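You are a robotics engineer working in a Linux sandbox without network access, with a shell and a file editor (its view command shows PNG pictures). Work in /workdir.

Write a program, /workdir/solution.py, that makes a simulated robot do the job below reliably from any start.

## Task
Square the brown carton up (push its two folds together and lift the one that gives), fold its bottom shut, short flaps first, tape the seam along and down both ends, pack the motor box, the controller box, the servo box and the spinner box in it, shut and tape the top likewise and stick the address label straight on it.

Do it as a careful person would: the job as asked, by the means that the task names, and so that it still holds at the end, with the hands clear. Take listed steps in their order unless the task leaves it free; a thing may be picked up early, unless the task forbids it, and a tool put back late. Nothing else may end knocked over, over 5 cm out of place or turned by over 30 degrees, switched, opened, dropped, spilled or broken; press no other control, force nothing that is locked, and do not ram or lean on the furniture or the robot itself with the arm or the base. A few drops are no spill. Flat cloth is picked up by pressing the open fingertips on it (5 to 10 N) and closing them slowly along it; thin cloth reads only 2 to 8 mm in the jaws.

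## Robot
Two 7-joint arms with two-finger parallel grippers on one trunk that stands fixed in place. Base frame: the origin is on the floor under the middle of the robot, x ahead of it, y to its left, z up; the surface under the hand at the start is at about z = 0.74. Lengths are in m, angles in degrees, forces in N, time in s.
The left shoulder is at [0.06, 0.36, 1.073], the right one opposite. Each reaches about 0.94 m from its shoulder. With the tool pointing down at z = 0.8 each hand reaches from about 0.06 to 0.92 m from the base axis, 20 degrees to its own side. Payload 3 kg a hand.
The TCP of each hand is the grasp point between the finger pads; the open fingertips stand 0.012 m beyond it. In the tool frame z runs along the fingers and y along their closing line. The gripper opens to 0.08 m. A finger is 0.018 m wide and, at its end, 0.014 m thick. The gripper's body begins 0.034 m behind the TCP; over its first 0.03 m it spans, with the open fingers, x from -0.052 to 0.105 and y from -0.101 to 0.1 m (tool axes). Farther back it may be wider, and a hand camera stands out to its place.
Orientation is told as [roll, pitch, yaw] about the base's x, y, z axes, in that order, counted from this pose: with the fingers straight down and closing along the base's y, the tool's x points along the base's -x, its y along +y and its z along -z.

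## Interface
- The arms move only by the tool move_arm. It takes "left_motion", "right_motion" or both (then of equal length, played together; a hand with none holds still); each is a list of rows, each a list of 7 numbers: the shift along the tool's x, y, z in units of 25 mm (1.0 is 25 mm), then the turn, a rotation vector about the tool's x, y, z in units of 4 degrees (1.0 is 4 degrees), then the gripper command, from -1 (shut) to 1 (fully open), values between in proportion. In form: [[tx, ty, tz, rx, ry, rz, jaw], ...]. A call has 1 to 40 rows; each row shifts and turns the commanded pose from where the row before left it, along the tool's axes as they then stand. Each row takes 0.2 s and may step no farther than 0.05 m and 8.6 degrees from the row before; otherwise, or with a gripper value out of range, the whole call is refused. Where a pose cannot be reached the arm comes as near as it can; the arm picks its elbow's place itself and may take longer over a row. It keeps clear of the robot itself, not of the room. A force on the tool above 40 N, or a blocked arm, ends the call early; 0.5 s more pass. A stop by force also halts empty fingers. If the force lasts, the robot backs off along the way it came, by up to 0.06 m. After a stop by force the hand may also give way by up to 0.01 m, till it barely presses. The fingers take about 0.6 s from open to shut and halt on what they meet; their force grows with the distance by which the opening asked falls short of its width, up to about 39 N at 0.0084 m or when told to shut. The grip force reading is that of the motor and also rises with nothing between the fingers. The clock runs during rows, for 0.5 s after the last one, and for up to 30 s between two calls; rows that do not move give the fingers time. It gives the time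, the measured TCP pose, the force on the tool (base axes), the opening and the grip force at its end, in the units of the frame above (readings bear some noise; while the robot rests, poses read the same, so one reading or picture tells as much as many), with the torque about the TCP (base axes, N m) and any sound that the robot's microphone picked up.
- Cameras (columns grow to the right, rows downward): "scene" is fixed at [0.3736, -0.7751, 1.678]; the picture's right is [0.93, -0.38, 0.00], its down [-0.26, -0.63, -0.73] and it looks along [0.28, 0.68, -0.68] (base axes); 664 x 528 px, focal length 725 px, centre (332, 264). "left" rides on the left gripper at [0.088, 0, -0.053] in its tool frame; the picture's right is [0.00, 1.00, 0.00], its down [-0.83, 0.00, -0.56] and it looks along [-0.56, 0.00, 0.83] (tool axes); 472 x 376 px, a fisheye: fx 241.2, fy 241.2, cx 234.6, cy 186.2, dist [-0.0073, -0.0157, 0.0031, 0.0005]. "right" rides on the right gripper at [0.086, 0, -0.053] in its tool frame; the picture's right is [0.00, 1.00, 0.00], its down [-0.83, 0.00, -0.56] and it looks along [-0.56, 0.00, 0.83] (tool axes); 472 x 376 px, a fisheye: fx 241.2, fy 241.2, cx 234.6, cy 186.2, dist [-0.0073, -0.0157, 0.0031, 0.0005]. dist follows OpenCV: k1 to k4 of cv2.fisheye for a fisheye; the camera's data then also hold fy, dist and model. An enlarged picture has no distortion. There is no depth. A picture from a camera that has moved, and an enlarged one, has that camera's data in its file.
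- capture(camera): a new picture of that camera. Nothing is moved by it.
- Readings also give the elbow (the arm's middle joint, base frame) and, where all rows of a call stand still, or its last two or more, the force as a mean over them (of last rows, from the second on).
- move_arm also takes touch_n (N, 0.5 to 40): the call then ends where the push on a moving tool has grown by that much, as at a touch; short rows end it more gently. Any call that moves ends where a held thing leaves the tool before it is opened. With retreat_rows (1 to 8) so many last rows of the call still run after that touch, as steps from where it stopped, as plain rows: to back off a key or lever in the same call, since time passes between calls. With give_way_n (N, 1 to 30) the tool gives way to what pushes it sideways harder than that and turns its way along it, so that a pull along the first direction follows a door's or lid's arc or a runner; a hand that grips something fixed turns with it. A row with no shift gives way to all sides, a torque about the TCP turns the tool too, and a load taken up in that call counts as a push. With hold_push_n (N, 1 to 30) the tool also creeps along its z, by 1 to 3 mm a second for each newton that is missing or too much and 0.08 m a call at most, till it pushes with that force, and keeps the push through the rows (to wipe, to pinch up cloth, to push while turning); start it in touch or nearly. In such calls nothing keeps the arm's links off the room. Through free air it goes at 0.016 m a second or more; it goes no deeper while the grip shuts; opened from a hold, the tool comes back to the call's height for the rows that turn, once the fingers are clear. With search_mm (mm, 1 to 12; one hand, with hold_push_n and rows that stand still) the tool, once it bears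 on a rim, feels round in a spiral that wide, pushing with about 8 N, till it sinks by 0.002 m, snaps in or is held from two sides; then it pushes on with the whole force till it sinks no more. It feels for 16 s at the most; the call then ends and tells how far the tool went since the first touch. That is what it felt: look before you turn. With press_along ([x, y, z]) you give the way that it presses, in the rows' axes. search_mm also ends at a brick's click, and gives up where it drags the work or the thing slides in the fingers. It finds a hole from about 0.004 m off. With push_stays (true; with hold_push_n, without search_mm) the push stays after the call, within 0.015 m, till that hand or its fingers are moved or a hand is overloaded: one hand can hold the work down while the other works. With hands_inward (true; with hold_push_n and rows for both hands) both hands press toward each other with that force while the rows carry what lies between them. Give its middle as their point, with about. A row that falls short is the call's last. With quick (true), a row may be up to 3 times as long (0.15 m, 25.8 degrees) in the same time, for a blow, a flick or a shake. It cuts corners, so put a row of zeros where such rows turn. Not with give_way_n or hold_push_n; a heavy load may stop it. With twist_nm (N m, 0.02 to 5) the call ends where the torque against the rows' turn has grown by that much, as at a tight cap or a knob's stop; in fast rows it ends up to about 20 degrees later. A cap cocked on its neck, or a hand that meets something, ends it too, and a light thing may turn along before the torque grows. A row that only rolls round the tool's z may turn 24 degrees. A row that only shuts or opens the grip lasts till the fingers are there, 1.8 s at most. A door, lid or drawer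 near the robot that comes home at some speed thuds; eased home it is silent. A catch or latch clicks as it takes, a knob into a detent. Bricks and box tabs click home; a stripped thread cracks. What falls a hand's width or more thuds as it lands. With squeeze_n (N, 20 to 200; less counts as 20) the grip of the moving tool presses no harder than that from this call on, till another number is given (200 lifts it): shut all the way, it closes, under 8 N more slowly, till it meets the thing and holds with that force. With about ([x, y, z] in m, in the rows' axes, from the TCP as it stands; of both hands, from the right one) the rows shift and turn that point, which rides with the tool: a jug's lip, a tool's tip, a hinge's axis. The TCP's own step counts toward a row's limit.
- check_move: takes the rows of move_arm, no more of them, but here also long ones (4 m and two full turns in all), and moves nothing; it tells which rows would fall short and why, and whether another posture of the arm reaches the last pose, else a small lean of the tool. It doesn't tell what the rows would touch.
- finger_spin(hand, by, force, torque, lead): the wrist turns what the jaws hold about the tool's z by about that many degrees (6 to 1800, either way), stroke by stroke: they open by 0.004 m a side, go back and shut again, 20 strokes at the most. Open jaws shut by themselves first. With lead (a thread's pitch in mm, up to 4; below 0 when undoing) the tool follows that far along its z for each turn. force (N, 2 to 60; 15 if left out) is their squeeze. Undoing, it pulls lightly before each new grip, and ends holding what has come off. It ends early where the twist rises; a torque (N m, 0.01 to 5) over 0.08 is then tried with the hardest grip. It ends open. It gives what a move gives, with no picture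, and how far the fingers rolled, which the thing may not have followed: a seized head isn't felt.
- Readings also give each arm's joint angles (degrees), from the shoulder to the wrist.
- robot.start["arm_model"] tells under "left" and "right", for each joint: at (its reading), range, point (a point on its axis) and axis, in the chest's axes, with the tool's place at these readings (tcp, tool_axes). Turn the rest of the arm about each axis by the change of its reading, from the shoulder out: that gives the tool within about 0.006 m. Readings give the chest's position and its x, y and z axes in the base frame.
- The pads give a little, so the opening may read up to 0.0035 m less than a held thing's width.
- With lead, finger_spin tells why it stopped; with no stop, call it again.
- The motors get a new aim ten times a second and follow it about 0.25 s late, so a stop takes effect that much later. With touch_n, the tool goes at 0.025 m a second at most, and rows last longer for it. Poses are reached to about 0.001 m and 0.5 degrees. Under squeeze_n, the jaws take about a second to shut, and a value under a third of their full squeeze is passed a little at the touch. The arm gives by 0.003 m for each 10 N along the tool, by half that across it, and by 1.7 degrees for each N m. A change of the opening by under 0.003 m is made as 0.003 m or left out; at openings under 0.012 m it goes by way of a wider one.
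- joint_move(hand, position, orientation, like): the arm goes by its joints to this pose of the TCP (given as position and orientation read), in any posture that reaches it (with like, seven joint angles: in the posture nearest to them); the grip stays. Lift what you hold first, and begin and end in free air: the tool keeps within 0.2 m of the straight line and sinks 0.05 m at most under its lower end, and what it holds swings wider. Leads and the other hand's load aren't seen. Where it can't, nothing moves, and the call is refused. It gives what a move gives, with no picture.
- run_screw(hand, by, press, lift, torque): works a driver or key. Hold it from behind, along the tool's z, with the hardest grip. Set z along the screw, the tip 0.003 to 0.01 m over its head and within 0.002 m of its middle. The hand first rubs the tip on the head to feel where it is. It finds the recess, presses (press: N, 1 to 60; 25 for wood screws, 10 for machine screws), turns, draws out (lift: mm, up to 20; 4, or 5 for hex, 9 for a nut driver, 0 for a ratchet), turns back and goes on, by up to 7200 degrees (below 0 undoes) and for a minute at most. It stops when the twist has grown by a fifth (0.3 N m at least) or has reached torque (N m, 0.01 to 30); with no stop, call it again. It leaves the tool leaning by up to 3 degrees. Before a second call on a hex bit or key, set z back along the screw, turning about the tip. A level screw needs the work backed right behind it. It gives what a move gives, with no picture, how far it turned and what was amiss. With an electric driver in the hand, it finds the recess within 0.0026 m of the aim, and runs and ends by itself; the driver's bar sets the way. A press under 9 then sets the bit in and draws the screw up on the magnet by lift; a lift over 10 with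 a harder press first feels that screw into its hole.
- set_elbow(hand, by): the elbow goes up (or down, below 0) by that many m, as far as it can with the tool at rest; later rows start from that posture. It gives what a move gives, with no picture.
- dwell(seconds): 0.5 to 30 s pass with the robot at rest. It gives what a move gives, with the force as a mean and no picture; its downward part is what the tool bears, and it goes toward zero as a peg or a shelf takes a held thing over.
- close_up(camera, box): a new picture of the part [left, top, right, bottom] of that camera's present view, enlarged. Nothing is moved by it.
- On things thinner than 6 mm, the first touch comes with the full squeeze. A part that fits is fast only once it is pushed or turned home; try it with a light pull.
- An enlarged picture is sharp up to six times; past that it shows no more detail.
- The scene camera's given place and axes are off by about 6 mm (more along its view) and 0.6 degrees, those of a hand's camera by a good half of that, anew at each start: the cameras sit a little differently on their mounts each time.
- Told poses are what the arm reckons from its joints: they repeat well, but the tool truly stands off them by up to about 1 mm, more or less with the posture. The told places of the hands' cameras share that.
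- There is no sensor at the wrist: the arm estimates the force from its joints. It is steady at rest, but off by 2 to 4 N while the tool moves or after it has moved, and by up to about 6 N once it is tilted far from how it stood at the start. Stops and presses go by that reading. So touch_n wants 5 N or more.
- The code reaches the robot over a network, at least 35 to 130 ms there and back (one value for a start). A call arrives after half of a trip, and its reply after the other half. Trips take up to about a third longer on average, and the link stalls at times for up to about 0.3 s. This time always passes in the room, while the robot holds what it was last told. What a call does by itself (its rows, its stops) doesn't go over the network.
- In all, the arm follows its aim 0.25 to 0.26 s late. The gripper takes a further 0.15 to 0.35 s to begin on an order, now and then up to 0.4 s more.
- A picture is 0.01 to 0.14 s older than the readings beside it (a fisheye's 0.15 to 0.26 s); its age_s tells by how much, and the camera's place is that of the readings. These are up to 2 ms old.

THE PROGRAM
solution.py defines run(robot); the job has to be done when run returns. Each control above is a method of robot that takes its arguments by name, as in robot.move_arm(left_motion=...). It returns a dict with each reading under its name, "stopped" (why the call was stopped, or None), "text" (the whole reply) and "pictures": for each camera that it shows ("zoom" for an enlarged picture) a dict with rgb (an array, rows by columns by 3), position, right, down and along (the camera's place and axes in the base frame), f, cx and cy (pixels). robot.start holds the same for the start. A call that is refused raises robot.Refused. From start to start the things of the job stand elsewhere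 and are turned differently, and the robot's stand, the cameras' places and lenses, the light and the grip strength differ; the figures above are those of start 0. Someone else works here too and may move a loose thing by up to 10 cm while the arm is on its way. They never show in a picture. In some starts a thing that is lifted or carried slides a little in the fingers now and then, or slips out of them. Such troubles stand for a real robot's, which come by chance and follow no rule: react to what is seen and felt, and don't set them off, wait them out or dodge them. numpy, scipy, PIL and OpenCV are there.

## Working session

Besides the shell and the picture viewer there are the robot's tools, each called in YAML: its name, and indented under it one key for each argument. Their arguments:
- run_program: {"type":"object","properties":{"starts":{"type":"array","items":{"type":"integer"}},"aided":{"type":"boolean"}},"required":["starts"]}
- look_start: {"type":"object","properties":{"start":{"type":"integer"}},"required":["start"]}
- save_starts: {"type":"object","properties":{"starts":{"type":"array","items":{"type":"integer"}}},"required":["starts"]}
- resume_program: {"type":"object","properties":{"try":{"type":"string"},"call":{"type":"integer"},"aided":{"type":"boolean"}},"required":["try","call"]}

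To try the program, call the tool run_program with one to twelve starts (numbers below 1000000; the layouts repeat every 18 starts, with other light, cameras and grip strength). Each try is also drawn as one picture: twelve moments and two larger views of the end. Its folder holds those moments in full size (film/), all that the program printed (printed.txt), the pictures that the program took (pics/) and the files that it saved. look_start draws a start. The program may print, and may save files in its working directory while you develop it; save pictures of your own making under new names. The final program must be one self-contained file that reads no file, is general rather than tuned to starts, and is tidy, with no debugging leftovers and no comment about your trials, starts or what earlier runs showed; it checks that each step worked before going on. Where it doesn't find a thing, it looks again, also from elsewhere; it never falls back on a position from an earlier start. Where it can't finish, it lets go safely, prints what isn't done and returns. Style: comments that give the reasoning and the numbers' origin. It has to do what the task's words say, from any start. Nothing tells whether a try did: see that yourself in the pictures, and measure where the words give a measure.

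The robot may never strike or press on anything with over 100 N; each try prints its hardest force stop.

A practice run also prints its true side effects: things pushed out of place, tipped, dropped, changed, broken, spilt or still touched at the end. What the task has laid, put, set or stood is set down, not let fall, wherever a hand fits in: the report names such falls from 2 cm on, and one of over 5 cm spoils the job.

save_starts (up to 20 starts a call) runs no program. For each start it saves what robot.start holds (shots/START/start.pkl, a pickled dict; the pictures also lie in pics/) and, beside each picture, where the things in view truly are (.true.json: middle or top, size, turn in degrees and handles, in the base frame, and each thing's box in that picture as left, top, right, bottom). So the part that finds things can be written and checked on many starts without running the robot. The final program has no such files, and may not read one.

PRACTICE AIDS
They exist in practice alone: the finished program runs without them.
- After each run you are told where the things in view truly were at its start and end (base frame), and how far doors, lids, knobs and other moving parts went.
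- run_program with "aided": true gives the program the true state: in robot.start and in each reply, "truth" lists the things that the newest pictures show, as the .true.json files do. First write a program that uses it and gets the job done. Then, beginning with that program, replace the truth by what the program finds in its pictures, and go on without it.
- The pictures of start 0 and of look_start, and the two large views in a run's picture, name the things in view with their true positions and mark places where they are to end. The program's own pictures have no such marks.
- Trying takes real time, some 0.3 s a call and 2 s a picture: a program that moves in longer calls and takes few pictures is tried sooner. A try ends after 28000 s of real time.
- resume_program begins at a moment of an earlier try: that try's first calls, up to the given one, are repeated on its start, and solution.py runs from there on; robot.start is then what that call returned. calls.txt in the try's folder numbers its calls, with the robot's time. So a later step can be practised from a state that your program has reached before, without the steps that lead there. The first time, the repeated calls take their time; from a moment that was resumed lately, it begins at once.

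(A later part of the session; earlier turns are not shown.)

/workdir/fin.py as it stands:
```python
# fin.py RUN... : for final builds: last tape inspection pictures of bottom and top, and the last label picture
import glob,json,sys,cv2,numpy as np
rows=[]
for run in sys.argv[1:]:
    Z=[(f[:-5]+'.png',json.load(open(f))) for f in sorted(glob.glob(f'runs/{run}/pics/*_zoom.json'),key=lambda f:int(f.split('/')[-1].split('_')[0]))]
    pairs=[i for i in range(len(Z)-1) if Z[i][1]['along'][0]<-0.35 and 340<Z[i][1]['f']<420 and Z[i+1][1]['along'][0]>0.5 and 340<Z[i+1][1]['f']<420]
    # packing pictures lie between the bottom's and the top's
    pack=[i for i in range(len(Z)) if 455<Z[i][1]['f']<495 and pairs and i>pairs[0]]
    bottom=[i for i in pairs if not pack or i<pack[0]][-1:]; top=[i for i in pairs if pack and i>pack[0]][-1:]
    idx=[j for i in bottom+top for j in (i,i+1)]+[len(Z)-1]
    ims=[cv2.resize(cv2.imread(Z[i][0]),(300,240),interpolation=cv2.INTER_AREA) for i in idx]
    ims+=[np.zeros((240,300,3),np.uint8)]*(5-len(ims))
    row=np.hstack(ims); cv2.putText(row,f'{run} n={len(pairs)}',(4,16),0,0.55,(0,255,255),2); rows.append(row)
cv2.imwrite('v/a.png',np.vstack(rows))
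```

run_program:
  starts: [101,102,103,104,105,106,107,108,109,110,111,112]

```text
start 101: the program ran to its end; ended at 1164 s after 714 calls; force stops 0; side effects: none; picture: runs/112_start101/film.png
truly, at the start (base frame, m): motor box middle [0.53, 0.236, 0.759], turned 115.0 degrees; brown carton inside top [0.578, 0.082, 0.818], turned -172.0 degrees; controller box middle [0.528, 0.364, 0.752], turned -59.0 degrees; servo box middle [0.559, 0.462, 0.755], turned 148.0 degrees; spinner box middle [0.732, 0.277, 0.76], turned 156.0 degrees; address label middle [0.863, 0.28, 0.815], turned -86.0 degrees; brown carton left top flap middle [0.629, -0.037, 0.748], turned to 0.0 degrees (shut 90.0, open 0.0); brown carton front top flap middle [0.594, -0.045, 0.742], turned to 0.0 degrees (shut 90.0, open 0.0); brown carton left wall middle [0.618, 0.045, 0.748], turned to 2.0 degrees (shut 90.0, open 0.0); brown carton back top flap middle [0.446, -0.065, 0.751], turned to 0.0 degrees (shut 90.0, open 0.0); brown carton back wall middle [0.434, 0.021, 0.751], turned to 178.0 degrees (shut 90.0, open 0.0); brown carton left bottom flap middle [0.607, 0.127, 0.748], turned to 0.0 degrees (shut 90.0, open 0.0); brown carton front bottom flap middle [0.572, 0.126, 0.742], turned to 0.0 degrees (shut 90.0, open 0.0); brown carton right top flap middle [0.41, -0.065, 0.744], turned to -0.0 degrees (shut 90.0, open 0.0); brown carton back bottom flap middle [0.423, 0.106, 0.751], turned to 0.0 degrees (shut 90.0, open 0.0); brown carton right bottom flap middle [0.389, 0.098, 0.744], turned to -0.0 degrees (shut 90.0, open 0.0)
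truly, at the end (base frame, m): brown carton middle [0.597, -0.065, 0.79], turned 179.0 degrees; motor box middle [0.595, 0.041, 0.763], turned 0.0 degrees; controller box middle [0.596, 0.039, 0.794], turned -1.0 degrees; servo box middle [0.594, -0.038, 0.759], turned -91.0 degrees; spinner box middle [0.593, -0.038, 0.794], turned -91.0 degrees; address label middle [0.597, 0.051, 0.84], turned -91.0 degrees; brown carton back top flap middle [0.595, 0.051, 0.838], turned to 90.7 degrees (shut 90.0, open 0.0); brown carton back wall middle [0.595, 0.089, 0.79], turned to 91.4 degrees (shut 90.0, open 0.0); red tape gun middle [0.679, -0.386, 0.769], turned 4.0 degrees; brown carton right top flap middle [0.522, 0.014, 0.828], turned to 99.5 degrees (shut 90.0, open 0.0); brown carton front top flap middle [0.597, -0.027, 0.838], turned to 90.6 degrees (shut 90.0, open 0.0); brown carton right wall middle [0.484, 0.013, 0.79], turned to 88.6 degrees (shut 90.0, open 0.0)
truly, parts that move: brown carton left top flap turns from 90 (shut) to 0 (open) degrees: 0 at the start, 0 to 169.5 on the way, 98.8 at the end; brown carton front top flap turns from 90 (shut) to 0 (open) degrees: 0 at the start, -135.5 to 90.7 on the way, 90.6 at the end; brown carton left wall turns from 90 (shut) to 0 (open) degrees: 2 at the start, 2 to 135 on the way, 88.6 at the end; brown carton back top flap turns from 90 (shut) to 0 (open) degrees: 0 at the start, -139 to 90.7 on the way, 90.7 at the end; brown carton back wall turns from 90 (shut) to 0 (open) degrees: 178 at the start, 45 to 178 on the way, 91.4 at the end; brown carton left bottom flap turns from 90 (shut) to 0 (open) degrees: 0 at the start, 0 to 172 on the way, 96.7 at the end; brown carton front bottom flap turns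 from 90 (shut) to 0 (open) degrees: 0 at the start, 0 to 90.8 on the way, 90.1 at the end; brown carton right top flap turns from 90 (shut) to 0 (open) degrees: -0 at the start, -0 to 171.2 on the way, 99.5 at the end
Trouble: the servo box has been moved.
The carton is packed, taped and labelled.

start 102: the program ran to its end; ended at 1125 s after 707 calls; force stops 0; side effects: none; picture: runs/112_start102/film.png
truly, at the start (base frame, m): brown carton middle [0.555, -0.025, 0.742], turned -111.0 degrees; motor box middle [0.578, 0.208, 0.759], turned -134.0 degrees; brown carton inside top [0.516, -0.01, 0.818], turned -111.0 degrees; controller box middle [0.512, 0.376, 0.752], turned 104.0 degrees; servo box middle [0.688, 0.221, 0.755], turned 179.0 degrees; spinner box middle [0.673, 0.346, 0.76], turned -2.0 degrees; address label middle [0.896, 0.254, 0.815], turned -74.0 degrees; brown carton back top flap middle [0.584, -0.196, 0.751], turned to 0.0 degrees (shut 90.0, open 0.0); brown carton back wall middle [0.503, -0.166, 0.751], turned to 178.0 degrees (shut 90.0, open 0.0); brown carton front top flap middle [0.636, -0.055, 0.742], turned to 0.0 degrees (shut 90.0, open 0.0); brown carton left top flap middle [0.645, -0.021, 0.748], turned to 0.0 degrees (shut 90.0, open 0.0); brown carton left wall middle [0.568, 0.008, 0.748], turned to 2.0 degrees (shut 90.0, open 0.0); brown carton back bottom flap middle [0.422, -0.135, 0.751], turned to 0.0 degrees (shut 90.0, open 0.0); brown carton front bottom flap middle [0.475, 0.005, 0.742], turned to 0.0 degrees (shut 90.0, open 0.0); brown carton left bottom flap middle [0.491, 0.037, 0.748], turned to 0.0 degrees (shut 90.0, open 0.0); leaflet middle [0.876, -0.058, 0.873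], turned -71.0 degrees
truly, at the end (base frame, m): brown carton middle [0.591, -0.086, 0.79], turned 178.0 degrees; motor box middle [0.59, 0.018, 0.762], turned -1.0 degrees; controller box middle [0.591, 0.017, 0.793], turned 179.0 degrees; servo box middle [0.59, -0.06, 0.758], turned -92.0 degrees; spinner box middle [0.59, -0.057, 0.793], turned 88.0 degrees; address label middle [0.595, 0.032, 0.84], turned -92.0 degrees; red tape gun middle [0.618, -0.371, 0.769], turned 0.0 degrees; brown carton front top flap middle [0.592, -0.048, 0.838], turned to 90.5 degrees (shut 90.0, open 0.0); brown carton back top flap middle [0.591, 0.03, 0.838], turned to 90.6 degrees (shut 90.0, open 0.0); brown carton right top flap middle [0.517, -0.005, 0.828], turned to 99.3 degrees (shut 90.0, open 0.0); brown carton back wall middle [0.592, 0.068, 0.79], turned to 91.9 degrees (shut 90.0, open 0.0)
truly, parts that move: brown carton back top flap turns from 90 (shut) to 0 (open) degrees: 0 at the start, -137.6 to 90.6 on the way, 90.6 at the end; brown carton back wall turns from 90 (shut) to 0 (open) degrees: 178 at the start, 45 to 178 on the way, 91.9 at the end; brown carton front top flap turns from 90 (shut) to 0 (open) degrees: 0 at the start, -137.6 to 90.6 on the way, 90.5 at the end; brown carton left top flap turns from 90 (shut) to 0 (open) degrees: 0 at the start, 0 to 170.5 on the way, 99 at the end; brown carton left wall turns from 90 (shut) to 0 (open) degrees: 2 at the start, 2 to 135 on the way, 88.1 at the end; brown carton back bottom flap turns from 90 (shut) to 0 (open) degrees: 0 at the start, 0 to 90.8 on the way, 90 at the end; brown carton front bottom flap turns from 90 (shut) to 0 (open) degrees: 0 at the start, 0 to 90.8 on the way, 90 at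 the end; brown carton left bottom flap turns from 90 (shut) to 0 (open) degrees: 0 at the start, 0 to 172 on the way, 96.4 at the end
The carton is packed, taped and labelled.

start 103: the program ran to its end; ended at 1166 s after 719 calls; force stops 0; side effects: none; picture: runs/112_start103/film.png
truly, at the start (base frame, m): motor box middle [0.718, 0.164, 0.759], turned -77.0 degrees; brown carton inside top [0.666, -0.023, 0.818], turned -98.0 degrees; controller box middle [0.767, 0.252, 0.752], turned 82.0 degrees; servo box middle [0.524, 0.128, 0.755], turned -22.0 degrees; spinner box middle [0.565, 0.222, 0.76], turned 37.0 degrees; address label middle [0.919, 0.304, 0.815], turned -96.0 degrees; brown carton back bottom flap middle [0.6, -0.165, 0.751], turned to 0.0 degrees (shut 90.0, open 0.0); brown carton back wall middle [0.686, -0.177, 0.751], turned to 178.0 degrees (shut 90.0, open 0.0); brown carton right bottom flap middle [0.599, -0.2, 0.744], turned to -0.0 degrees (shut 90.0, open 0.0); brown carton right wall middle [0.681, -0.212, 0.744], turned to 2.0 degrees (shut 90.0, open 0.0); brown carton back top flap middle [0.771, -0.189, 0.751], turned to 0.0 degrees (shut 90.0, open 0.0); brown carton right top flap middle [0.762, -0.224, 0.744], turned to -0.0 degrees (shut 90.0, open 0.0); red tape gun middle [0.722, -0.396, 0.769], turned -11.0 degrees; brown carton front bottom flap middle [0.622, -0.016, 0.742], turned to 0.0 degrees (shut 90.0, open 0.0); brown carton left bottom flap middle [0.631, 0.018, 0.748], turned to 0.0 degrees (shut 90.0, open 0.0); brown carton left wall middle [0.712, 0.006, 0.748], turned to 2.0 degrees (shut 90.0, open 0.0)
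truly, at the end (base frame, m): brown carton middle [0.594, -0.103, 0.79], turned 176.0 degrees; motor box middle [0.601, 0.004, 0.763], turned -4.0 degrees; controller box middle [0.601, 0.0, 0.794], turned 176.0 degrees; servo box middle [0.594, -0.077, 0.759], turned 86.0 degrees; spinner box middle [0.594, -0.077, 0.794], turned -4.0 degrees; address label middle [0.602, 0.013, 0.84], turned -94.0 degrees; brown carton front top flap middle [0.597, -0.065, 0.838], turned to 90.8 degrees (shut 90.0, open 0.0); brown carton right top flap middle [0.524, -0.021, 0.828], turned to 99.2 degrees (shut 90.0, open 0.0); brown carton back top flap middle [0.6, 0.012, 0.838], turned to 90.7 degrees (shut 90.0, open 0.0); brown carton right wall middle [0.487, -0.019, 0.79], turned to 89.3 degrees (shut 90.0, open 0.0); brown carton back wall middle [0.603, 0.05, 0.79], turned to 90.7 degrees (shut 90.0, open 0.0)
truly, parts that move: brown carton back bottom flap turns from 90 (shut) to 0 (open) degrees: 0 at the start, -0.2 to 90.9 on the way, 90 at the end; brown carton back wall turns from 90 (shut) to 0 (open) degrees: 178 at the start, 45 to 178 on the way, 90.7 at the end; brown carton right bottom flap turns from 90 (shut) to 0 (open) degrees: -0 at the start, -0 to 172 on the way, 96 at the end; brown carton right wall turns from 90 (shut) to 0 (open) degrees: 2 at the start, 2 to 135 on the way, 89.3 at the end; brown carton back top flap turns from 90 (shut) to 0 (open) degrees: 0 at the start, -137.6 to 90.8 on the way, 90.7 at the end; brown carton right top flap turns from 90 (shut) to 0 (open) degrees: -0 at the start, -0 to 171.3 on the way, 99.2 at the end; brown carton front bottom flap turns from 90 (shut) to 0 (open) degrees: 0 at the start, 0 to 90.9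 on the way, 90.2 at the end; brown carton left bottom flap turns from 90 (shut) to 0 (open) degrees: 0 at the start, 0 to 172 on the way, 96.6 at the end
The carton is packed, taped and labelled.

start 104: the program ran to its end; ended at 1171 s after 764 calls; force stops 0; side effects: none; picture: runs/112_start104/film.png
truly, at the start (base frame, m): motor box middle [0.55, 0.272, 0.759], turned 37.0 degrees; brown carton inside top [0.63, 0.074, 0.818], turned -86.0 degrees; controller box middle [0.723, 0.495, 0.752], turned 178.0 degrees; servo box middle [0.719, 0.271, 0.755], turned -77.0 degrees; spinner box middle [0.611, 0.389, 0.76], turned 150.0 degrees; address label middle [0.822, 0.368, 0.815], turned -100.0 degrees; brown carton back bottom flap middle [0.596, -0.078, 0.751], turned to 0.0 degrees (shut 90.0, open 0.0); brown carton right bottom flap middle [0.602, -0.113, 0.744], turned to -0.0 degrees (shut 90.0, open 0.0); brown carton front bottom flap middle [0.586, 0.071, 0.742], turned to 0.0 degrees (shut 90.0, open 0.0); brown carton back wall middle [0.682, -0.072, 0.751], turned to 178.0 degrees (shut 90.0, open 0.0); brown carton left bottom flap middle [0.587, 0.106, 0.748], turned to 0.0 degrees (shut 90.0, open 0.0); brown carton right wall middle [0.685, -0.108, 0.744], turned to 2.0 degrees (shut 90.0, open 0.0); brown carton left wall middle [0.669, 0.112, 0.748], turned to 2.0 degrees (shut 90.0, open 0.0); brown carton back top flap middle [0.768, -0.067, 0.751], turned to 0.0 degrees (shut 90.0, open 0.0); brown carton right top flap middle [0.767, -0.102, 0.744], turned to -0.0 degrees (shut 90.0, open 0.0); red tape gun middle [0.738, -0.27, 0.769], turned 0.0 degrees
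truly, at the end (base frame, m): brown carton middle [0.581, -0.077, 0.79], turned 176.0 degrees; motor box middle [0.586, 0.032, 0.763], turned 176.0 degrees; controller box middle [0.586, 0.026, 0.794], turned 177.0 degrees; servo box middle [0.581, -0.049, 0.759], turned 86.0 degrees; spinner box middle [0.582, -0.049, 0.794], turned -95.0 degrees; address label middle [0.588, 0.04, 0.84], turned -94.0 degrees; brown carton front top flap middle [0.583, -0.039, 0.838], turned to 90.5 degrees (shut 90.0, open 0.0); brown carton back top flap middle [0.585, 0.038, 0.838], turned to 90.4 degrees (shut 90.0, open 0.0); brown carton back wall middle [0.587, 0.077, 0.79], turned to 91.2 degrees (shut 90.0, open 0.0); brown carton right top flap middle [0.51, 0.005, 0.83], turned to 96.1 degrees (shut 90.0, open 0.0); brown carton right wall middle [0.472, 0.007, 0.79], turned to 88.8 degrees (shut 90.0, open 0.0)
truly, parts that move: brown carton back bottom flap turns from 90 (shut) to 0 (open) degrees: 0 at the start, 0 to 90.9 on the way, 90 at the end; brown carton right bottom flap turns from 90 (shut) to 0 (open) degrees: -0 at the start, -0 to 172 on the way, 96.4 at the end; brown carton front bottom flap turns from 90 (shut) to 0 (open) degrees: 0 at the start, 0 to 90.8 on the way, 90.1 at the end; brown carton back wall turns from 90 (shut) to 0 (open) degrees: 178 at the start, 45 to 178 on the way, 91.2 at the end; brown carton left bottom flap turns from 90 (shut) to 0 (open) degrees: 0 at the start, 0 to 171.9 on the way, 95.8 at the end; brown carton right wall turns from 90 (shut) to 0 (open) degrees: 2 at the start, 2 to 135 on the way, 88.8 at the end; brown carton left wall turns from 90 (shut) to 0 (open) degrees: 2 at the start, 2 to 135 on the way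, 88.8 at the end; brown carton back top flap turns from 90 (shut) to 0 (open) degrees: 0 at the start, -136.5 to 90.6 on the way, 90.4 at the end
Trouble: stopped in row 4 (left hand): the held thing left the tool; the commanded pose is now the measured one.
Trouble: stopped in row 6 (right hand): the held thing left the tool; the commanded pose is now the measured one.
Trouble: the label is not on the carton.
The carton is packed, taped and labelled.

start 105: the program ran to its end; ended at 1282 s after 821 calls; force stops 1, the hardest at 40 N; side effects: none; picture: runs/112_start105/film.png
truly, at the start (base frame, m): brown carton middle [0.557, -0.014, 0.742], turned -97.0 degrees; motor box middle [0.553, 0.176, 0.759], turned 133.0 degrees; brown carton inside top [0.515, -0.009, 0.818], turned -97.0 degrees; controller box middle [0.615, 0.366, 0.752], turned 172.0 degrees; servo box middle [0.74, 0.17, 0.755], turned 126.0 degrees; spinner box middle [0.753, 0.278, 0.76], turned 90.0 degrees; address label middle [0.868, 0.314, 0.815], turned -92.0 degrees; brown carton back top flap middle [0.624, -0.174, 0.751], turned to 0.0 degrees (shut 90.0, open 0.0); brown carton right top flap middle [0.615, -0.208, 0.744], turned to -0.0 degrees (shut 90.0, open 0.0); brown carton back wall middle [0.538, -0.163, 0.751], turned to 178.0 degrees (shut 90.0, open 0.0); brown carton right wall middle [0.534, -0.198, 0.744], turned to 2.0 degrees (shut 90.0, open 0.0); brown carton front top flap middle [0.643, -0.025, 0.742], turned to 0.0 degrees (shut 90.0, open 0.0); red tape gun middle [0.641, -0.413, 0.769], turned 35.0 degrees; brown carton back bottom flap middle [0.452, -0.152, 0.751], turned to 0.0 degrees (shut 90.0, open 0.0); brown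 carton left top flap middle [0.643, 0.01, 0.748], turned to 0.0 degrees (shut 90.0, open 0.0); brown carton right bottom flap middle [0.452, -0.187, 0.744], turned to -0.0 degrees (shut 90.0, open 0.0)
truly, at the end (base frame, m): brown carton middle [0.595, -0.093, 0.79], turned 177.0 degrees; motor box middle [0.6, 0.013, 0.763], turned 178.0 degrees; controller box middle [0.599, 0.01, 0.794], turned 178.0 degrees; servo box middle [0.594, -0.067, 0.759], turned 86.0 degrees; spinner box middle [0.595, -0.065, 0.794], turned -3.0 degrees; address label middle [0.601, 0.025, 0.84], turned -93.0 degrees; red tape gun middle [0.642, -0.411, 0.769], turned 36.0 degrees; brown carton front top flap middle [0.598, -0.055, 0.838], turned to 90.6 degrees (shut 90.0, open 0.0); brown carton right top flap middle [0.524, -0.011, 0.829], turned to 98.4 degrees (shut 90.0, open 0.0); brown carton back top flap middle [0.598, 0.022, 0.838], turned to 90.6 degrees (shut 90.0, open 0.0); brown carton back wall middle [0.6, 0.06, 0.79], turned to 91.5 degrees (shut 90.0, open 0.0); brown carton right wall middle [0.486, -0.01, 0.79], turned to 88.5 degrees (shut 90.0, open 0.0)
truly, parts that move: brown carton back top flap turns from 90 (shut) to 0 (open) degrees: 0 at the start, -136.6 to 90.7 on the way, 90.6 at the end; brown carton right top flap turns from 90 (shut) to 0 (open) degrees: -0 at the start, -0.1 to 169.9 on the way, 98.4 at the end; brown carton back wall turns from 90 (shut) to 0 (open) degrees: 178 at the start, 45 to 178 on the way, 91.5 at the end; brown carton right wall turns from 90 (shut) to 0 (open) degrees: 2 at the start, 2 to 135 on the way, 88.5 at the end; brown carton front top flap turns from 90 (shut) to 0 (open) degrees: 0 at the start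, -136.2 to 90.7 on the way, 90.6 at the end; brown carton back bottom flap turns from 90 (shut) to 0 (open) degrees: 0 at the start, -0.3 to 90.9 on the way, 90 at the end; brown carton left top flap turns from 90 (shut) to 0 (open) degrees: 0 at the start, 0 to 172 on the way, 100.1 at the end; brown carton right bottom flap turns from 90 (shut) to 0 (open) degrees: -0 at the start, -0.1 to 172 on the way, 96.2 at the end
Trouble: stopped in row 13 (left hand): the force on the tool passed its limit at 40 N (the readings are from after the stop); the commanded pose is now the measured one.
Trouble: stopped in row 8 (left hand): the held thing left the tool; the commanded pose is now the measured one.
The carton is packed, taped and labelled.

start 106: the program ran to its end; ended at 1106 s after 691 calls; force stops 0; side effects: none; picture: runs/112_start106/film.png
truly, at the start (base frame, m): brown carton middle [0.699, -0.028, 0.742], turned -81.0 degrees; motor box middle [0.685, 0.172, 0.759], turned -168.0 degrees; brown carton inside top [0.658, -0.035, 0.818], turned -81.0 degrees; controller box middle [0.633, 0.344, 0.752], turned -90.0 degrees; servo box middle [0.788, 0.208, 0.755], turned -105.0 degrees; spinner box middle [0.863, 0.402, 0.76], turned 163.0 degrees; address label middle [0.934, 0.237, 0.815], turned -65.0 degrees; brown carton back bottom flap middle [0.639, -0.19, 0.751], turned to 0.0 degrees (shut 90.0, open 0.0); brown carton back wall middle [0.724, -0.176, 0.751], turned to 178.0 degrees (shut 90.0, open 0.0); brown carton right bottom flap middle [0.648, -0.224, 0.744], turned to -0.0 degrees (shut 90.0, open 0.0); brown carton right wall middle [0.73, -0.211, 0.744], turned to 2.0 degrees (shut 90.0, open 0.0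); brown carton front bottom flap middle [0.614, -0.042, 0.742], turned to 0.0 degrees (shut 90.0, open 0.0); brown carton back top flap middle [0.809, -0.162, 0.751], turned to 0.0 degrees (shut 90.0, open 0.0); brown carton left bottom flap middle [0.612, -0.007, 0.748], turned to 0.0 degrees (shut 90.0, open 0.0); brown carton right top flap middle [0.811, -0.197, 0.744], turned to -0.0 degrees (shut 90.0, open 0.0); brown carton left wall middle [0.694, 0.007, 0.748], turned to 2.0 degrees (shut 90.0, open 0.0)
truly, at the end (base frame, m): brown carton middle [0.602, -0.109, 0.79], turned 173.0 degrees; motor box middle [0.613, -0.003, 0.763], turned -7.0 degrees; controller box middle [0.613, -0.005, 0.794], turned -7.0 degrees; servo box middle [0.605, -0.083, 0.759], turned 83.0 degrees; spinner box middle [0.606, -0.083, 0.794], turned -7.0 degrees; address label middle [0.615, 0.006, 0.84], turned -97.0 degrees; brown carton front top flap middle [0.607, -0.071, 0.838], turned to 90.7 degrees (shut 90.0, open 0.0); brown carton right top flap middle [0.537, -0.023, 0.829], turned to 98.2 degrees (shut 90.0, open 0.0); brown carton right wall middle [0.499, -0.019, 0.79], turned to 89.1 degrees (shut 90.0, open 0.0); brown carton back top flap middle [0.614, 0.006, 0.838], turned to 90.7 degrees (shut 90.0, open 0.0)
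truly, parts that move: brown carton back bottom flap turns from 90 (shut) to 0 (open) degrees: 0 at the start, -0.1 to 90.8 on the way, 90 at the end; brown carton back wall turns from 90 (shut) to 0 (open) degrees: 178 at the start, 45 to 178 on the way, 90.9 at the end; brown carton right bottom flap turns from 90 (shut) to 0 (open) degrees: -0 at the start, -0 to 171.7 on the way, 95.8 at the end; brown carton right wall turns from 90 (shut) to 0 (open) degrees: 2 at the start, 2 to 135 on the way, 89.1 at the end; brown carton front bottom flap turns from 90 (shut) to 0 (open) degrees: 0 at the start, 0 to 90.9 on the way, 90.2 at the end; brown carton back top flap turns from 90 (shut) to 0 (open) degrees: 0 at the start, -136.2 to 90.8 on the way, 90.7 at the end; brown carton left bottom flap turns from 90 (shut) to 0 (open) degrees: 0 at the start, 0 to 172 on the way, 96.6 at the end; brown carton right top flap turns from 90 (shut) to 0 (open) degrees: -0 at the start, -0 to 170.1 on the way, 98.2 at the end
The carton is packed, taped and labelled.

start 107: the program ran to its end; ended at 1050 s after 675 calls; force stops 0; side effects: none; picture: runs/112_start107/film.png
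truly, at the start (base frame, m): brown carton middle [0.593, 0.048, 0.742], turned -72.0 degrees; motor box middle [0.538, 0.244, 0.759], turned -178.0 degrees; brown carton inside top [0.553, 0.035, 0.818], turned -72.0 degrees; controller box middle [0.749, 0.261, 0.752], turned 102.0 degrees; servo box middle [0.483, 0.365, 0.755], turned 113.0 degrees; spinner box middle [0.701, 0.409, 0.76], turned 132.0 degrees; address label middle [0.87, 0.296, 0.815], turned -60.0 degrees; brown carton back bottom flap middle [0.558, -0.122, 0.751], turned to 0.0 degrees (shut 90.0, open 0.0); brown carton front bottom flap middle [0.511, 0.021, 0.742], turned to 0.0 degrees (shut 90.0, open 0.0); brown carton left bottom flap middle [0.503, 0.055, 0.748], turned to 0.0 degrees (shut 90.0, open 0.0); brown carton back wall middle [0.64, -0.095, 0.751], turned to 178.0 degrees (shut 90.0, open 0.0); brown carton left wall middle [0.582, 0.081, 0.748], turned to 2.0 degrees (shut 90.0, open 0.0); brown carton right bottom flap middle [0.572, -0.154, 0.744], turned to -0.0 degrees (shut 90.0, open 0.0); brown carton back top flap middle [0.722, -0.067, 0.751], turned to 0.0 degrees (shut 90.0, open 0.0); brown carton front top flap middle [0.675, 0.075, 0.742], turned to 0.0 degrees (shut 90.0, open 0.0); brown carton left top flap middle [0.66, 0.107, 0.748], turned to 0.0 degrees (shut 90.0, open 0.0)
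truly, at the end (base frame, m): brown carton middle [0.587, -0.076, 0.79], turned 178.0 degrees; motor box middle [0.59, 0.032, 0.763], turned -2.0 degrees; controller box middle [0.591, 0.028, 0.794], turned 177.0 degrees; servo box middle [0.587, -0.05, 0.759], turned -93.0 degrees; spinner box middle [0.588, -0.05, 0.794], turned 178.0 degrees; address label middle [0.592, 0.042, 0.84], turned -93.0 degrees; brown carton back top flap middle [0.589, 0.04, 0.838], turned to 90.6 degrees (shut 90.0, open 0.0); brown carton front top flap middle [0.589, -0.038, 0.838], turned to 90.7 degrees (shut 90.0, open 0.0); brown carton back wall middle [0.591, 0.078, 0.79], turned to 91.3 degrees (shut 90.0, open 0.0); red tape gun middle [0.693, -0.351, 0.769], turned -6.0 degrees; brown carton right top flap middle [0.515, 0.005, 0.829], turned to 98.4 degrees (shut 90.0, open 0.0); brown carton right wall middle [0.477, 0.006, 0.79], turned to 88.7 degrees (shut 90.0, open 0.0)
truly, parts that move: brown carton back bottom flap turns from 90 (shut) to 0 (open) degrees: 0 at the start, -0.2 to 90.9 on the way, 90 at the end; brown carton front bottom flap turns from 90 (shut) to 0 (open) degrees: 0 at the start, 0 to 90.8 on the way, 90.1 at the end; brown carton left bottom flap turns from 90 (shut) to 0 (open) degrees: 0 at the start, 0 to 172 on the way, 96.2 at the end; brown carton back wall turns from 90 (shut) to 0 (open) degrees: 178 at the start, 45 to 178 on the way, 91.3 at the end; brown carton left wall turns from 90 (shut) to 0 (open) degrees: 2 at the start, 2 to 135 on the way, 88.7 at the end; brown carton right bottom flap turns from 90 (shut) to 0 (open) degrees: -0 at the start, -0 to 172 on the way, 96.7 at the end; brown carton back top flap turns from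 90 (shut) to 0 (open) degrees: 0 at the start, -137.1 to 90.7 on the way, 90.6 at the end; brown carton front top flap turns from 90 (shut) to 0 (open) degrees: 0 at the start, -138.4 to 90.8 on the way, 90.7 at the end
The carton is packed, taped and labelled.

start 108: the program ran to its end; ended at 1408 s after 911 calls; force stops 0; side effects: none; picture: runs/112_start108/film.png
truly, at the start (base frame, m): brown carton middle [0.661, -0.049, 0.742], turned 121.0 degrees; motor box middle [0.622, 0.332, 0.759], turned -71.0 degrees; brown carton inside top [0.697, -0.027, 0.818], turned 121.0 degrees; controller box middle [0.751, 0.358, 0.752], turned 114.0 degrees; servo box middle [0.784, 0.177, 0.755], turned 156.0 degrees; spinner box middle [0.814, 0.092, 0.76], turned 107.0 degrees; address label middle [0.888, 0.305, 0.815], turned -100.0 degrees; brown carton left wall middle [0.679, -0.079, 0.748], turned to 2.0 degrees (shut 90.0, open 0.0); brown carton left top flap middle [0.608, -0.122, 0.748], turned to 0.0 degrees (shut 90.0, open 0.0); brown carton front top flap middle [0.587, -0.094, 0.742], turned to 0.0 degrees (shut 90.0, open 0.0); brown carton left bottom flap middle [0.75, -0.036, 0.748], turned to 0.0 degrees (shut 90.0, open 0.0); brown carton front bottom flap middle [0.735, -0.004, 0.742], turned to 0.0 degrees (shut 90.0, open 0.0); brown carton back wall middle [0.583, 0.079, 0.751], turned to 178.0 degrees (shut 90.0, open 0.0); brown carton back top flap middle [0.509, 0.034, 0.751], turned to 0.0 degrees (shut 90.0, open 0.0); brown carton back bottom flap middle [0.657, 0.124, 0.751], turned to 0.0 degrees (shut 90.0, open 0.0); red tape gun middle [0.62, -0.384, 0.769], turned -1.0 degrees
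truly, at the end (base frame, m): brown carton middle [0.608, -0.07, 0.79], turned 179.0 degrees; motor box middle [0.609, 0.038, 0.763], turned -1.0 degrees; controller box middle [0.609, 0.034, 0.794], turned 179.0 degrees; servo box middle [0.607, -0.044, 0.759], turned -91.0 degrees; spinner box middle [0.607, -0.045, 0.794], turned -1.0 degrees; address label middle [0.611, 0.047, 0.84], turned -91.0 degrees; red tape gun middle [0.622, -0.384, 0.769], turned -1.0 degrees; brown carton back top flap middle [0.608, 0.046, 0.838], turned to 90.6 degrees (shut 90.0, open 0.0); brown carton back wall middle [0.609, 0.084, 0.79], turned to 90.9 degrees (shut 90.0, open 0.0); brown carton front top flap middle [0.609, -0.032, 0.838], turned to 90.7 degrees (shut 90.0, open 0.0); brown carton right top flap middle [0.534, 0.009, 0.828], turned to 98.9 degrees (shut 90.0, open 0.0); brown carton right wall middle [0.497, 0.009, 0.79], turned to 89.1 degrees (shut 90.0, open 0.0)
truly, parts that move: brown carton left wall turns from 90 (shut) to 0 (open) degrees: 2 at the start, 2 to 135 on the way, 89.1 at the end; brown carton left top flap turns from 90 (shut) to 0 (open) degrees: 0 at the start, 0 to 172 on the way, 100 at the end; brown carton front top flap turns from 90 (shut) to 0 (open) degrees: 0 at the start, -138.5 to 90.8 on the way, 90.7 at the end; brown carton left bottom flap turns from 90 (shut) to 0 (open) degrees: 0 at the start, 0 to 172 on the way, 96.3 at the end; brown carton front bottom flap turns from 90 (shut) to 0 (open) degrees: 0 at the start, 0 to 90.9 on the way, 90.1 at the end; brown carton back wall turns from 90 (shut) to 0 (open) degrees: 178 at the start, 45 to 178 on the way, 90.9 at the end; brown carton back top flap turns from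 90 (shut) to 0 (open) degrees: 0 at the start, -138.5 to 90.8 on the way, 90.6 at the end; brown carton back bottom flap turns from 90 (shut) to 0 (open) degrees: 0 at the start, -0.4 to 90.9 on the way, 90 at the end
Trouble: stopped in row 6 (left hand): the held thing left the tool; the commanded pose is now the measured one.
Trouble: the spinner box has been moved.
Trouble: the label is not on the carton.
The carton is packed, taped and labelled.

start 109: the program ran to its end; ended at 1232 s after 754 calls; force stops 0; side effects: none; picture: runs/112_start109/film.png
truly, at the start (base frame, m): brown carton middle [0.453, 0.005, 0.742], turned 142.0 degrees; motor box middle [0.493, 0.244, 0.759], turned 53.0 degrees; brown carton inside top [0.479, 0.038, 0.818], turned 142.0 degrees; controller box middle [0.606, 0.38, 0.752], turned -117.0 degrees; servo box middle [0.684, 0.104, 0.755], turned 122.0 degrees; spinner box middle [0.748, 0.284, 0.76], turned 115.0 degrees; address label middle [0.867, 0.295, 0.815], turned -59.0 degrees; leaflet middle [0.918, -0.047, 0.873], turned -92.0 degrees; brown carton left wall middle [0.481, -0.017, 0.748], turned to 2.0 degrees (shut 90.0, open 0.0); brown carton left bottom flap middle [0.532, 0.048, 0.748], turned to 0.0 degrees (shut 90.0, open 0.0); brown carton back bottom flap middle [0.389, 0.165, 0.751], turned to 0.0 degrees (shut 90.0, open 0.0); brown carton left top flap middle [0.43, -0.082, 0.748], turned to 0.0 degrees (shut 90.0, open 0.0); brown carton right bottom flap middle [0.359, 0.184, 0.744], turned to -0.0 degrees (shut 90.0, open 0.0); label feeder middle [0.9, 0.315, 0.777], turned -59.0 degrees; brown carton front bottom flap middle [0.507, 0.072, 0.742], turned to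 0.0 degrees (shut 90.0, open 0.0); brown carton front top flap middle [0.4, -0.063, 0.742], turned to 0.0 degrees (shut 90.0, open 0.0)
truly, at the end (base frame, m): brown carton middle [0.591, -0.077, 0.79], turned 176.0 degrees; motor box middle [0.597, 0.028, 0.763], turned 176.0 degrees; controller box middle [0.597, 0.027, 0.794], turned -3.0 degrees; servo box middle [0.592, -0.05, 0.758], turned 86.0 degrees; spinner box middle [0.591, -0.049, 0.793], turned -4.0 degrees; address label middle [0.6, 0.037, 0.84], turned -95.0 degrees; red tape gun middle [0.623, -0.439, 0.769], turned -12.0 degrees; brown carton front top flap middle [0.594, -0.039, 0.838], turned to 90.5 degrees (shut 90.0, open 0.0); brown carton back top flap middle [0.596, 0.039, 0.838], turned to 90.4 degrees (shut 90.0, open 0.0); brown carton back wall middle [0.599, 0.077, 0.79], turned to 91.4 degrees (shut 90.0, open 0.0); brown carton right top flap middle [0.521, 0.006, 0.83], turned to 96.1 degrees (shut 90.0, open 0.0); brown carton right wall middle [0.483, 0.008, 0.79], turned to 88.6 degrees (shut 90.0, open 0.0)
truly, parts that move: brown carton left wall turns from 90 (shut) to 0 (open) degrees: 2 at the start, 2 to 135 on the way, 88.6 at the end; brown carton left bottom flap turns from 90 (shut) to 0 (open) degrees: 0 at the start, 0 to 172 on the way, 96.2 at the end; brown carton back bottom flap turns from 90 (shut) to 0 (open) degrees: 0 at the start, -0.4 to 90.8 on the way, 90 at the end; brown carton left top flap turns from 90 (shut) to 0 (open) degrees: 0 at the start, 0 to 172 on the way, 100.1 at the end; brown carton right bottom flap turns from 90 (shut) to 0 (open) degrees: -0 at the start, -0 to 172 on the way, 96.6 at the end; brown carton front bottom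 flap turns from 90 (shut) to 0 (open) degrees: 0 at the start, 0 to 90.8 on the way, 90 at the end; brown carton front top flap turns from 90 (shut) to 0 (open) degrees: 0 at the start, -138.8 to 90.8 on the way, 90.5 at the end; brown carton back wall turns from 90 (shut) to 0 (open) degrees: 178 at the start, 45 to 178 on the way, 91.4 at the end
Trouble: the label is not on the carton.
The carton is packed, taped and labelled.

start 110: the program ran to its end; ended at 1078 s after 693 calls; force stops 0; side effects: none; picture: runs/112_start110/film.png
truly, at the start (base frame, m): motor box middle [0.718, 0.281, 0.759], turned 69.0 degrees; brown carton inside top [0.587, 0.1, 0.818], turned -155.0 degrees; controller box middle [0.512, 0.359, 0.752], turned -147.0 degrees; servo box middle [0.736, 0.4, 0.755], turned -24.0 degrees; spinner box middle [0.604, 0.267, 0.76], turned -110.0 degrees; address label middle [0.864, 0.293, 0.815], turned -97.0 degrees; brown carton right wall middle [0.438, -0.018, 0.744], turned to 2.0 degrees (shut 90.0, open 0.0); brown carton back wall middle [0.47, -0.002, 0.751], turned to 178.0 degrees (shut 90.0, open 0.0); brown carton right top flap middle [0.473, -0.092, 0.744], turned to -0.0 degrees (shut 90.0, open 0.0); brown carton back top flap middle [0.507, -0.08, 0.751], turned to 0.0 degrees (shut 90.0, open 0.0); brown carton right bottom flap middle [0.403, 0.057, 0.744], turned to -0.0 degrees (shut 90.0, open 0.0); brown carton back bottom flap middle [0.433, 0.076, 0.751], turned to 0.0 degrees (shut 90.0, open 0.0); brown carton front top flap middle [0.642, -0.016, 0.742], turned to 0.0 degrees (shut 90.0, open 0.0); brown carton front bottom flap middle [0.568, 0.14, 0.742], turned to 0.0 degrees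 (shut 90.0, open 0.0); brown carton left wall middle [0.637, 0.077, 0.748], turned to 2.0 degrees (shut 90.0, open 0.0); brown carton left top flap middle [0.672, 0.002, 0.748], turned to 0.0 degrees (shut 90.0, open 0.0)
truly, at the end (base frame, m): brown carton middle [0.598, -0.067, 0.79], turned 178.0 degrees; motor box middle [0.601, 0.04, 0.763], turned 178.0 degrees; controller box middle [0.602, 0.037, 0.794], turned -2.0 degrees; servo box middle [0.6, -0.04, 0.758], turned 88.0 degrees; spinner box middle [0.601, -0.042, 0.793], turned -93.0 degrees; address label middle [0.602, 0.053, 0.84], turned -92.0 degrees; red tape gun middle [0.619, -0.339, 0.769], turned 0.0 degrees; brown carton back top flap middle [0.598, 0.049, 0.838], turned to 90.5 degrees (shut 90.0, open 0.0); brown carton back wall middle [0.599, 0.087, 0.79], turned to 92.0 degrees (shut 90.0, open 0.0); brown carton right top flap middle [0.525, 0.014, 0.828], turned to 99.6 degrees (shut 90.0, open 0.0); brown carton front top flap middle [0.6, -0.028, 0.838], turned to 90.5 degrees (shut 90.0, open 0.0); brown carton right wall middle [0.487, 0.015, 0.79], turned to 88.0 degrees (shut 90.0, open 0.0)
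truly, parts that move: brown carton right wall turns from 90 (shut) to 0 (open) degrees: 2 at the start, 2 to 135 on the way, 88 at the end; brown carton back wall turns from 90 (shut) to 0 (open) degrees: 178 at the start, 45 to 178 on the way, 92 at the end; brown carton right top flap turns from 90 (shut) to 0 (open) degrees: -0 at the start, -0 to 172 on the way, 99.6 at the end; brown carton back top flap turns from 90 (shut) to 0 (open) degrees: 0 at the start, -135.8 to 90.6 on the way, 90.5 at the end; brown carton right bottom flap turns from 90 (shut) to 0 (open) degrees: -0 at the start, -0 to 170.3 on the way, 94.5 at the end; brown carton back bottom flap turns from 90 (shut) to 0 (open) degrees: 0 at the start, -0.1 to 90.7 on the way, 90 at the end; brown carton front top flap turns from 90 (shut) to 0 (open) degrees: 0 at the start, -138.5 to 90.6 on the way, 90.5 at the end; brown carton front bottom flap turns from 90 (shut) to 0 (open) degrees: 0 at the start, 0 to 90.8 on the way, 90 at the end
The carton is packed, taped and labelled.

start 111: the program ran to its end; ended at 1134 s after 709 calls; force stops 0; side effects: none; picture: runs/112_start111/film.png
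truly, at the start (base frame, m): brown carton middle [0.631, 0.027, 0.742], turned -119.0 degrees; motor box middle [0.65, 0.242, 0.759], turned -59.0 degrees; brown carton inside top [0.594, 0.047, 0.818], turned -119.0 degrees; controller box middle [0.481, 0.228, 0.752], turned 159.0 degrees; servo box middle [0.716, 0.462, 0.755], turned -64.0 degrees; spinner box middle [0.671, 0.333, 0.76], turned 46.0 degrees; address label middle [0.84, 0.385, 0.815], turned -94.0 degrees; brown carton back top flap middle [0.635, -0.146, 0.751], turned to 0.0 degrees (shut 90.0, open 0.0); brown carton back wall middle [0.559, -0.105, 0.751], turned to 178.0 degrees (shut 90.0, open 0.0); brown carton back bottom flap middle [0.483, -0.063, 0.751], turned to 0.0 degrees (shut 90.0, open 0.0); brown carton front top flap middle [0.707, -0.014, 0.742], turned to 0.0 degrees (shut 90.0, open 0.0); brown carton right bottom flap middle [0.47, -0.096, 0.744], turned to -0.0 degrees (shut 90.0, open 0.0); brown carton left top flap middle [0.72, 0.018, 0.748], turned to 0.0 degrees (shut 90.0, open 0.0); brown carton left wall middle [0.648, 0.058, 0.748], turned to 2.0 degrees (shut 90.0, open 0.0); brown carton front bottom flap middle [0.555, 0.068, 0.742], turned to 0.0 degrees (shut 90.0, open 0.0); brown carton left bottom flap middle [0.575, 0.097, 0.748], turned to 0.0 degrees (shut 90.0, open 0.0)
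truly, at the end (base frame, m): brown carton middle [0.593, -0.069, 0.79], turned -179.0 degrees; motor box middle [0.588, 0.036, 0.762], turned -179.0 degrees; controller box middle [0.589, 0.033, 0.793], turned 0.0 degrees; servo box middle [0.59, -0.043, 0.758], turned 91.0 degrees; spinner box middle [0.59, -0.041, 0.793], turned -179.0 degrees; address label middle [0.589, 0.049, 0.84], turned -88.0 degrees; red tape gun middle [0.651, -0.373, 0.769], turned -8.0 degrees; brown carton back top flap middle [0.586, 0.046, 0.838], turned to 90.4 degrees (shut 90.0, open 0.0); brown carton back wall middle [0.586, 0.084, 0.79], turned to 92.2 degrees (shut 90.0, open 0.0); brown carton front top flap middle [0.592, -0.031, 0.838], turned to 90.4 degrees (shut 90.0, open 0.0); brown carton right top flap middle [0.515, 0.008, 0.829], turned to 97.5 degrees (shut 90.0, open 0.0); brown carton right wall middle [0.477, 0.007, 0.79], turned to 87.8 degrees (shut 90.0, open 0.0)
truly, parts that move: brown carton back top flap turns from 90 (shut) to 0 (open) degrees: 0 at the start, -137.9 to 90.5 on the way, 90.4 at the end; brown carton back wall turns from 90 (shut) to 0 (open) degrees: 178 at the start, 45 to 178 on the way, 92.2 at the end; brown carton back bottom flap turns from 90 (shut) to 0 (open) degrees: 0 at the start, -0.2 to 90.7 on the way, 90 at the end; brown carton front top flap turns from 90 (shut) to 0 (open) degrees: 0 at the start, -136.3 to 90.6 on the way, 90.4 at the end; brown carton right bottom flap turns from 90 (shut) to 0 (open) degrees: -0 at the start, -0 to 171.5 on the way, 95.5 at the end; brown carton left top flap turns from 90 (shut) to 0 (open) degrees: 0 at the start, 0 to 172 on the way, 99.7 at the end; brown carton left wall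 turns from 90 (shut) to 0 (open) degrees: 2 at the start, 2 to 135 on the way, 87.8 at the end; brown carton front bottom flap turns from 90 (shut) to 0 (open) degrees: 0 at the start, 0 to 90.7 on the way, 90 at the end
The carton is packed, taped and labelled.

start 112: the program ran to its end; ended at 1299 s after 852 calls; force stops 1, the hardest at 40 N; side effects: none; picture: runs/112_start112/film.png
truly, at the start (base frame, m): motor box middle [0.642, 0.247, 0.759], turned -56.0 degrees; brown carton inside top [0.567, 0.052, 0.818], turned -116.0 degrees; controller box middle [0.504, 0.298, 0.752], turned -170.0 degrees; servo box middle [0.77, 0.236, 0.755], turned -74.0 degrees; spinner box middle [0.677, 0.378, 0.76], turned 49.0 degrees; address label middle [0.945, 0.222, 0.815], turned -80.0 degrees; brown carton back wall middle [0.539, -0.101, 0.751], turned to 178.0 degrees (shut 90.0, open 0.0); brown carton right wall middle [0.524, -0.133, 0.744], turned to 2.0 degrees (shut 90.0, open 0.0); brown carton back bottom flap middle [0.462, -0.063, 0.751], turned to 0.0 degrees (shut 90.0, open 0.0); brown carton right bottom flap middle [0.45, -0.097, 0.744], turned to -0.0 degrees (shut 90.0, open 0.0); brown carton back top flap middle [0.617, -0.139, 0.751], turned to 0.0 degrees (shut 90.0, open 0.0); brown carton right top flap middle [0.598, -0.169, 0.744], turned to -0.0 degrees (shut 90.0, open 0.0); brown carton front bottom flap middle [0.528, 0.071, 0.742], turned to 0.0 degrees (shut 90.0, open 0.0); brown carton left wall middle [0.621, 0.065, 0.748], turned to 2.0 degrees (shut 90.0, open 0.0); brown carton front top flap middle [0.683, -0.005, 0.742], turned to 0.0 degrees (shut 90.0, open 0.0); brown carton left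 bottom flap middle [0.547, 0.101, 0.748], turned to 0.0 degrees (shut 90.0, open 0.0)
truly, at the end (base frame, m): brown carton middle [0.603, -0.064, 0.79], turned 177.0 degrees; motor box middle [0.607, 0.045, 0.763], turned -2.0 degrees; controller box middle [0.605, 0.04, 0.794], turned -3.0 degrees; servo box middle [0.601, -0.038, 0.759], turned -93.0 degrees; spinner box middle [0.603, -0.038, 0.796], turned -93.0 degrees; address label middle [0.609, 0.053, 0.84], turned -93.0 degrees; brown carton back top flap middle [0.607, 0.051, 0.838], turned to 90.7 degrees (shut 90.0, open 0.0); red tape gun middle [0.68, -0.396, 0.769], turned 22.0 degrees; brown carton right top flap middle [0.532, 0.017, 0.828], turned to 98.9 degrees (shut 90.0, open 0.0); brown carton back wall middle [0.609, 0.089, 0.79], turned to 90.7 degrees (shut 90.0, open 0.0); brown carton front top flap middle [0.605, -0.026, 0.838], turned to 90.7 degrees (shut 90.0, open 0.0); brown carton right wall middle [0.494, 0.018, 0.79], turned to 89.3 degrees (shut 90.0, open 0.0)
truly, parts that move: brown carton back wall turns from 90 (shut) to 0 (open) degrees: 178 at the start, 45 to 178 on the way, 90.7 at the end; brown carton right wall turns from 90 (shut) to 0 (open) degrees: 2 at the start, 2 to 135 on the way, 89.3 at the end; brown carton back bottom flap turns from 90 (shut) to 0 (open) degrees: 0 at the start, 0 to 90.9 on the way, 90 at the end; brown carton right bottom flap turns from 90 (shut) to 0 (open) degrees: -0 at the start, -0 to 172 on the way, 96 at the end; brown carton back top flap turns from 90 (shut) to 0 (open) degrees: 0 at the start, -137.3 to 90.8 on the way, 90.7 at the end; brown carton right top flap turns from 90 (shut) to 0 (open) degrees: -0 at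 the start, -0 to 170.5 on the way, 98.9 at the end; brown carton front bottom flap turns from 90 (shut) to 0 (open) degrees: 0 at the start, 0 to 90.9 on the way, 90.2 at the end; brown carton left wall turns from 90 (shut) to 0 (open) degrees: 2 at the start, 2 to 135 on the way, 89.3 at the end
Trouble: the motor box has been moved.
Trouble: stopped in row 5 (left hand): the force on the tool passed its limit at 40 N (the readings are from after the stop); the commanded pose is now the measured one.
Trouble: stopped in row 7 (left hand): the held thing left the tool; the commanded pose is now the measured one.
Trouble: stopped (left hand): the held thing left the tool; the commanded pose is now the measured one.
Trouble: the spinner box has been moved.
The carton is packed, taped and labelled.
```

```bash
cd /workdir && python3 fin.py 112_start10{1,2,3,4,5,6}; python3 -c "
import cv2; a=cv2.imread('v/a.png'); cv2.imwrite('v/b.png',cv2.resize(a,None,fx=.8,fy=.8,interpolation=cv2.INTER_AREA))"; python3 fin.py 112_start10{7,8,9} 112_start11{0,1,2};  python3 -c "
import cv2; a=cv2.imread('v/a.png'); cv2.imwrite('v/a.png',cv2.resize(a,None,fx=.8,fy=.8,interpolation=cv2.INTER_AREA))"
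```

```text
(no output)
```

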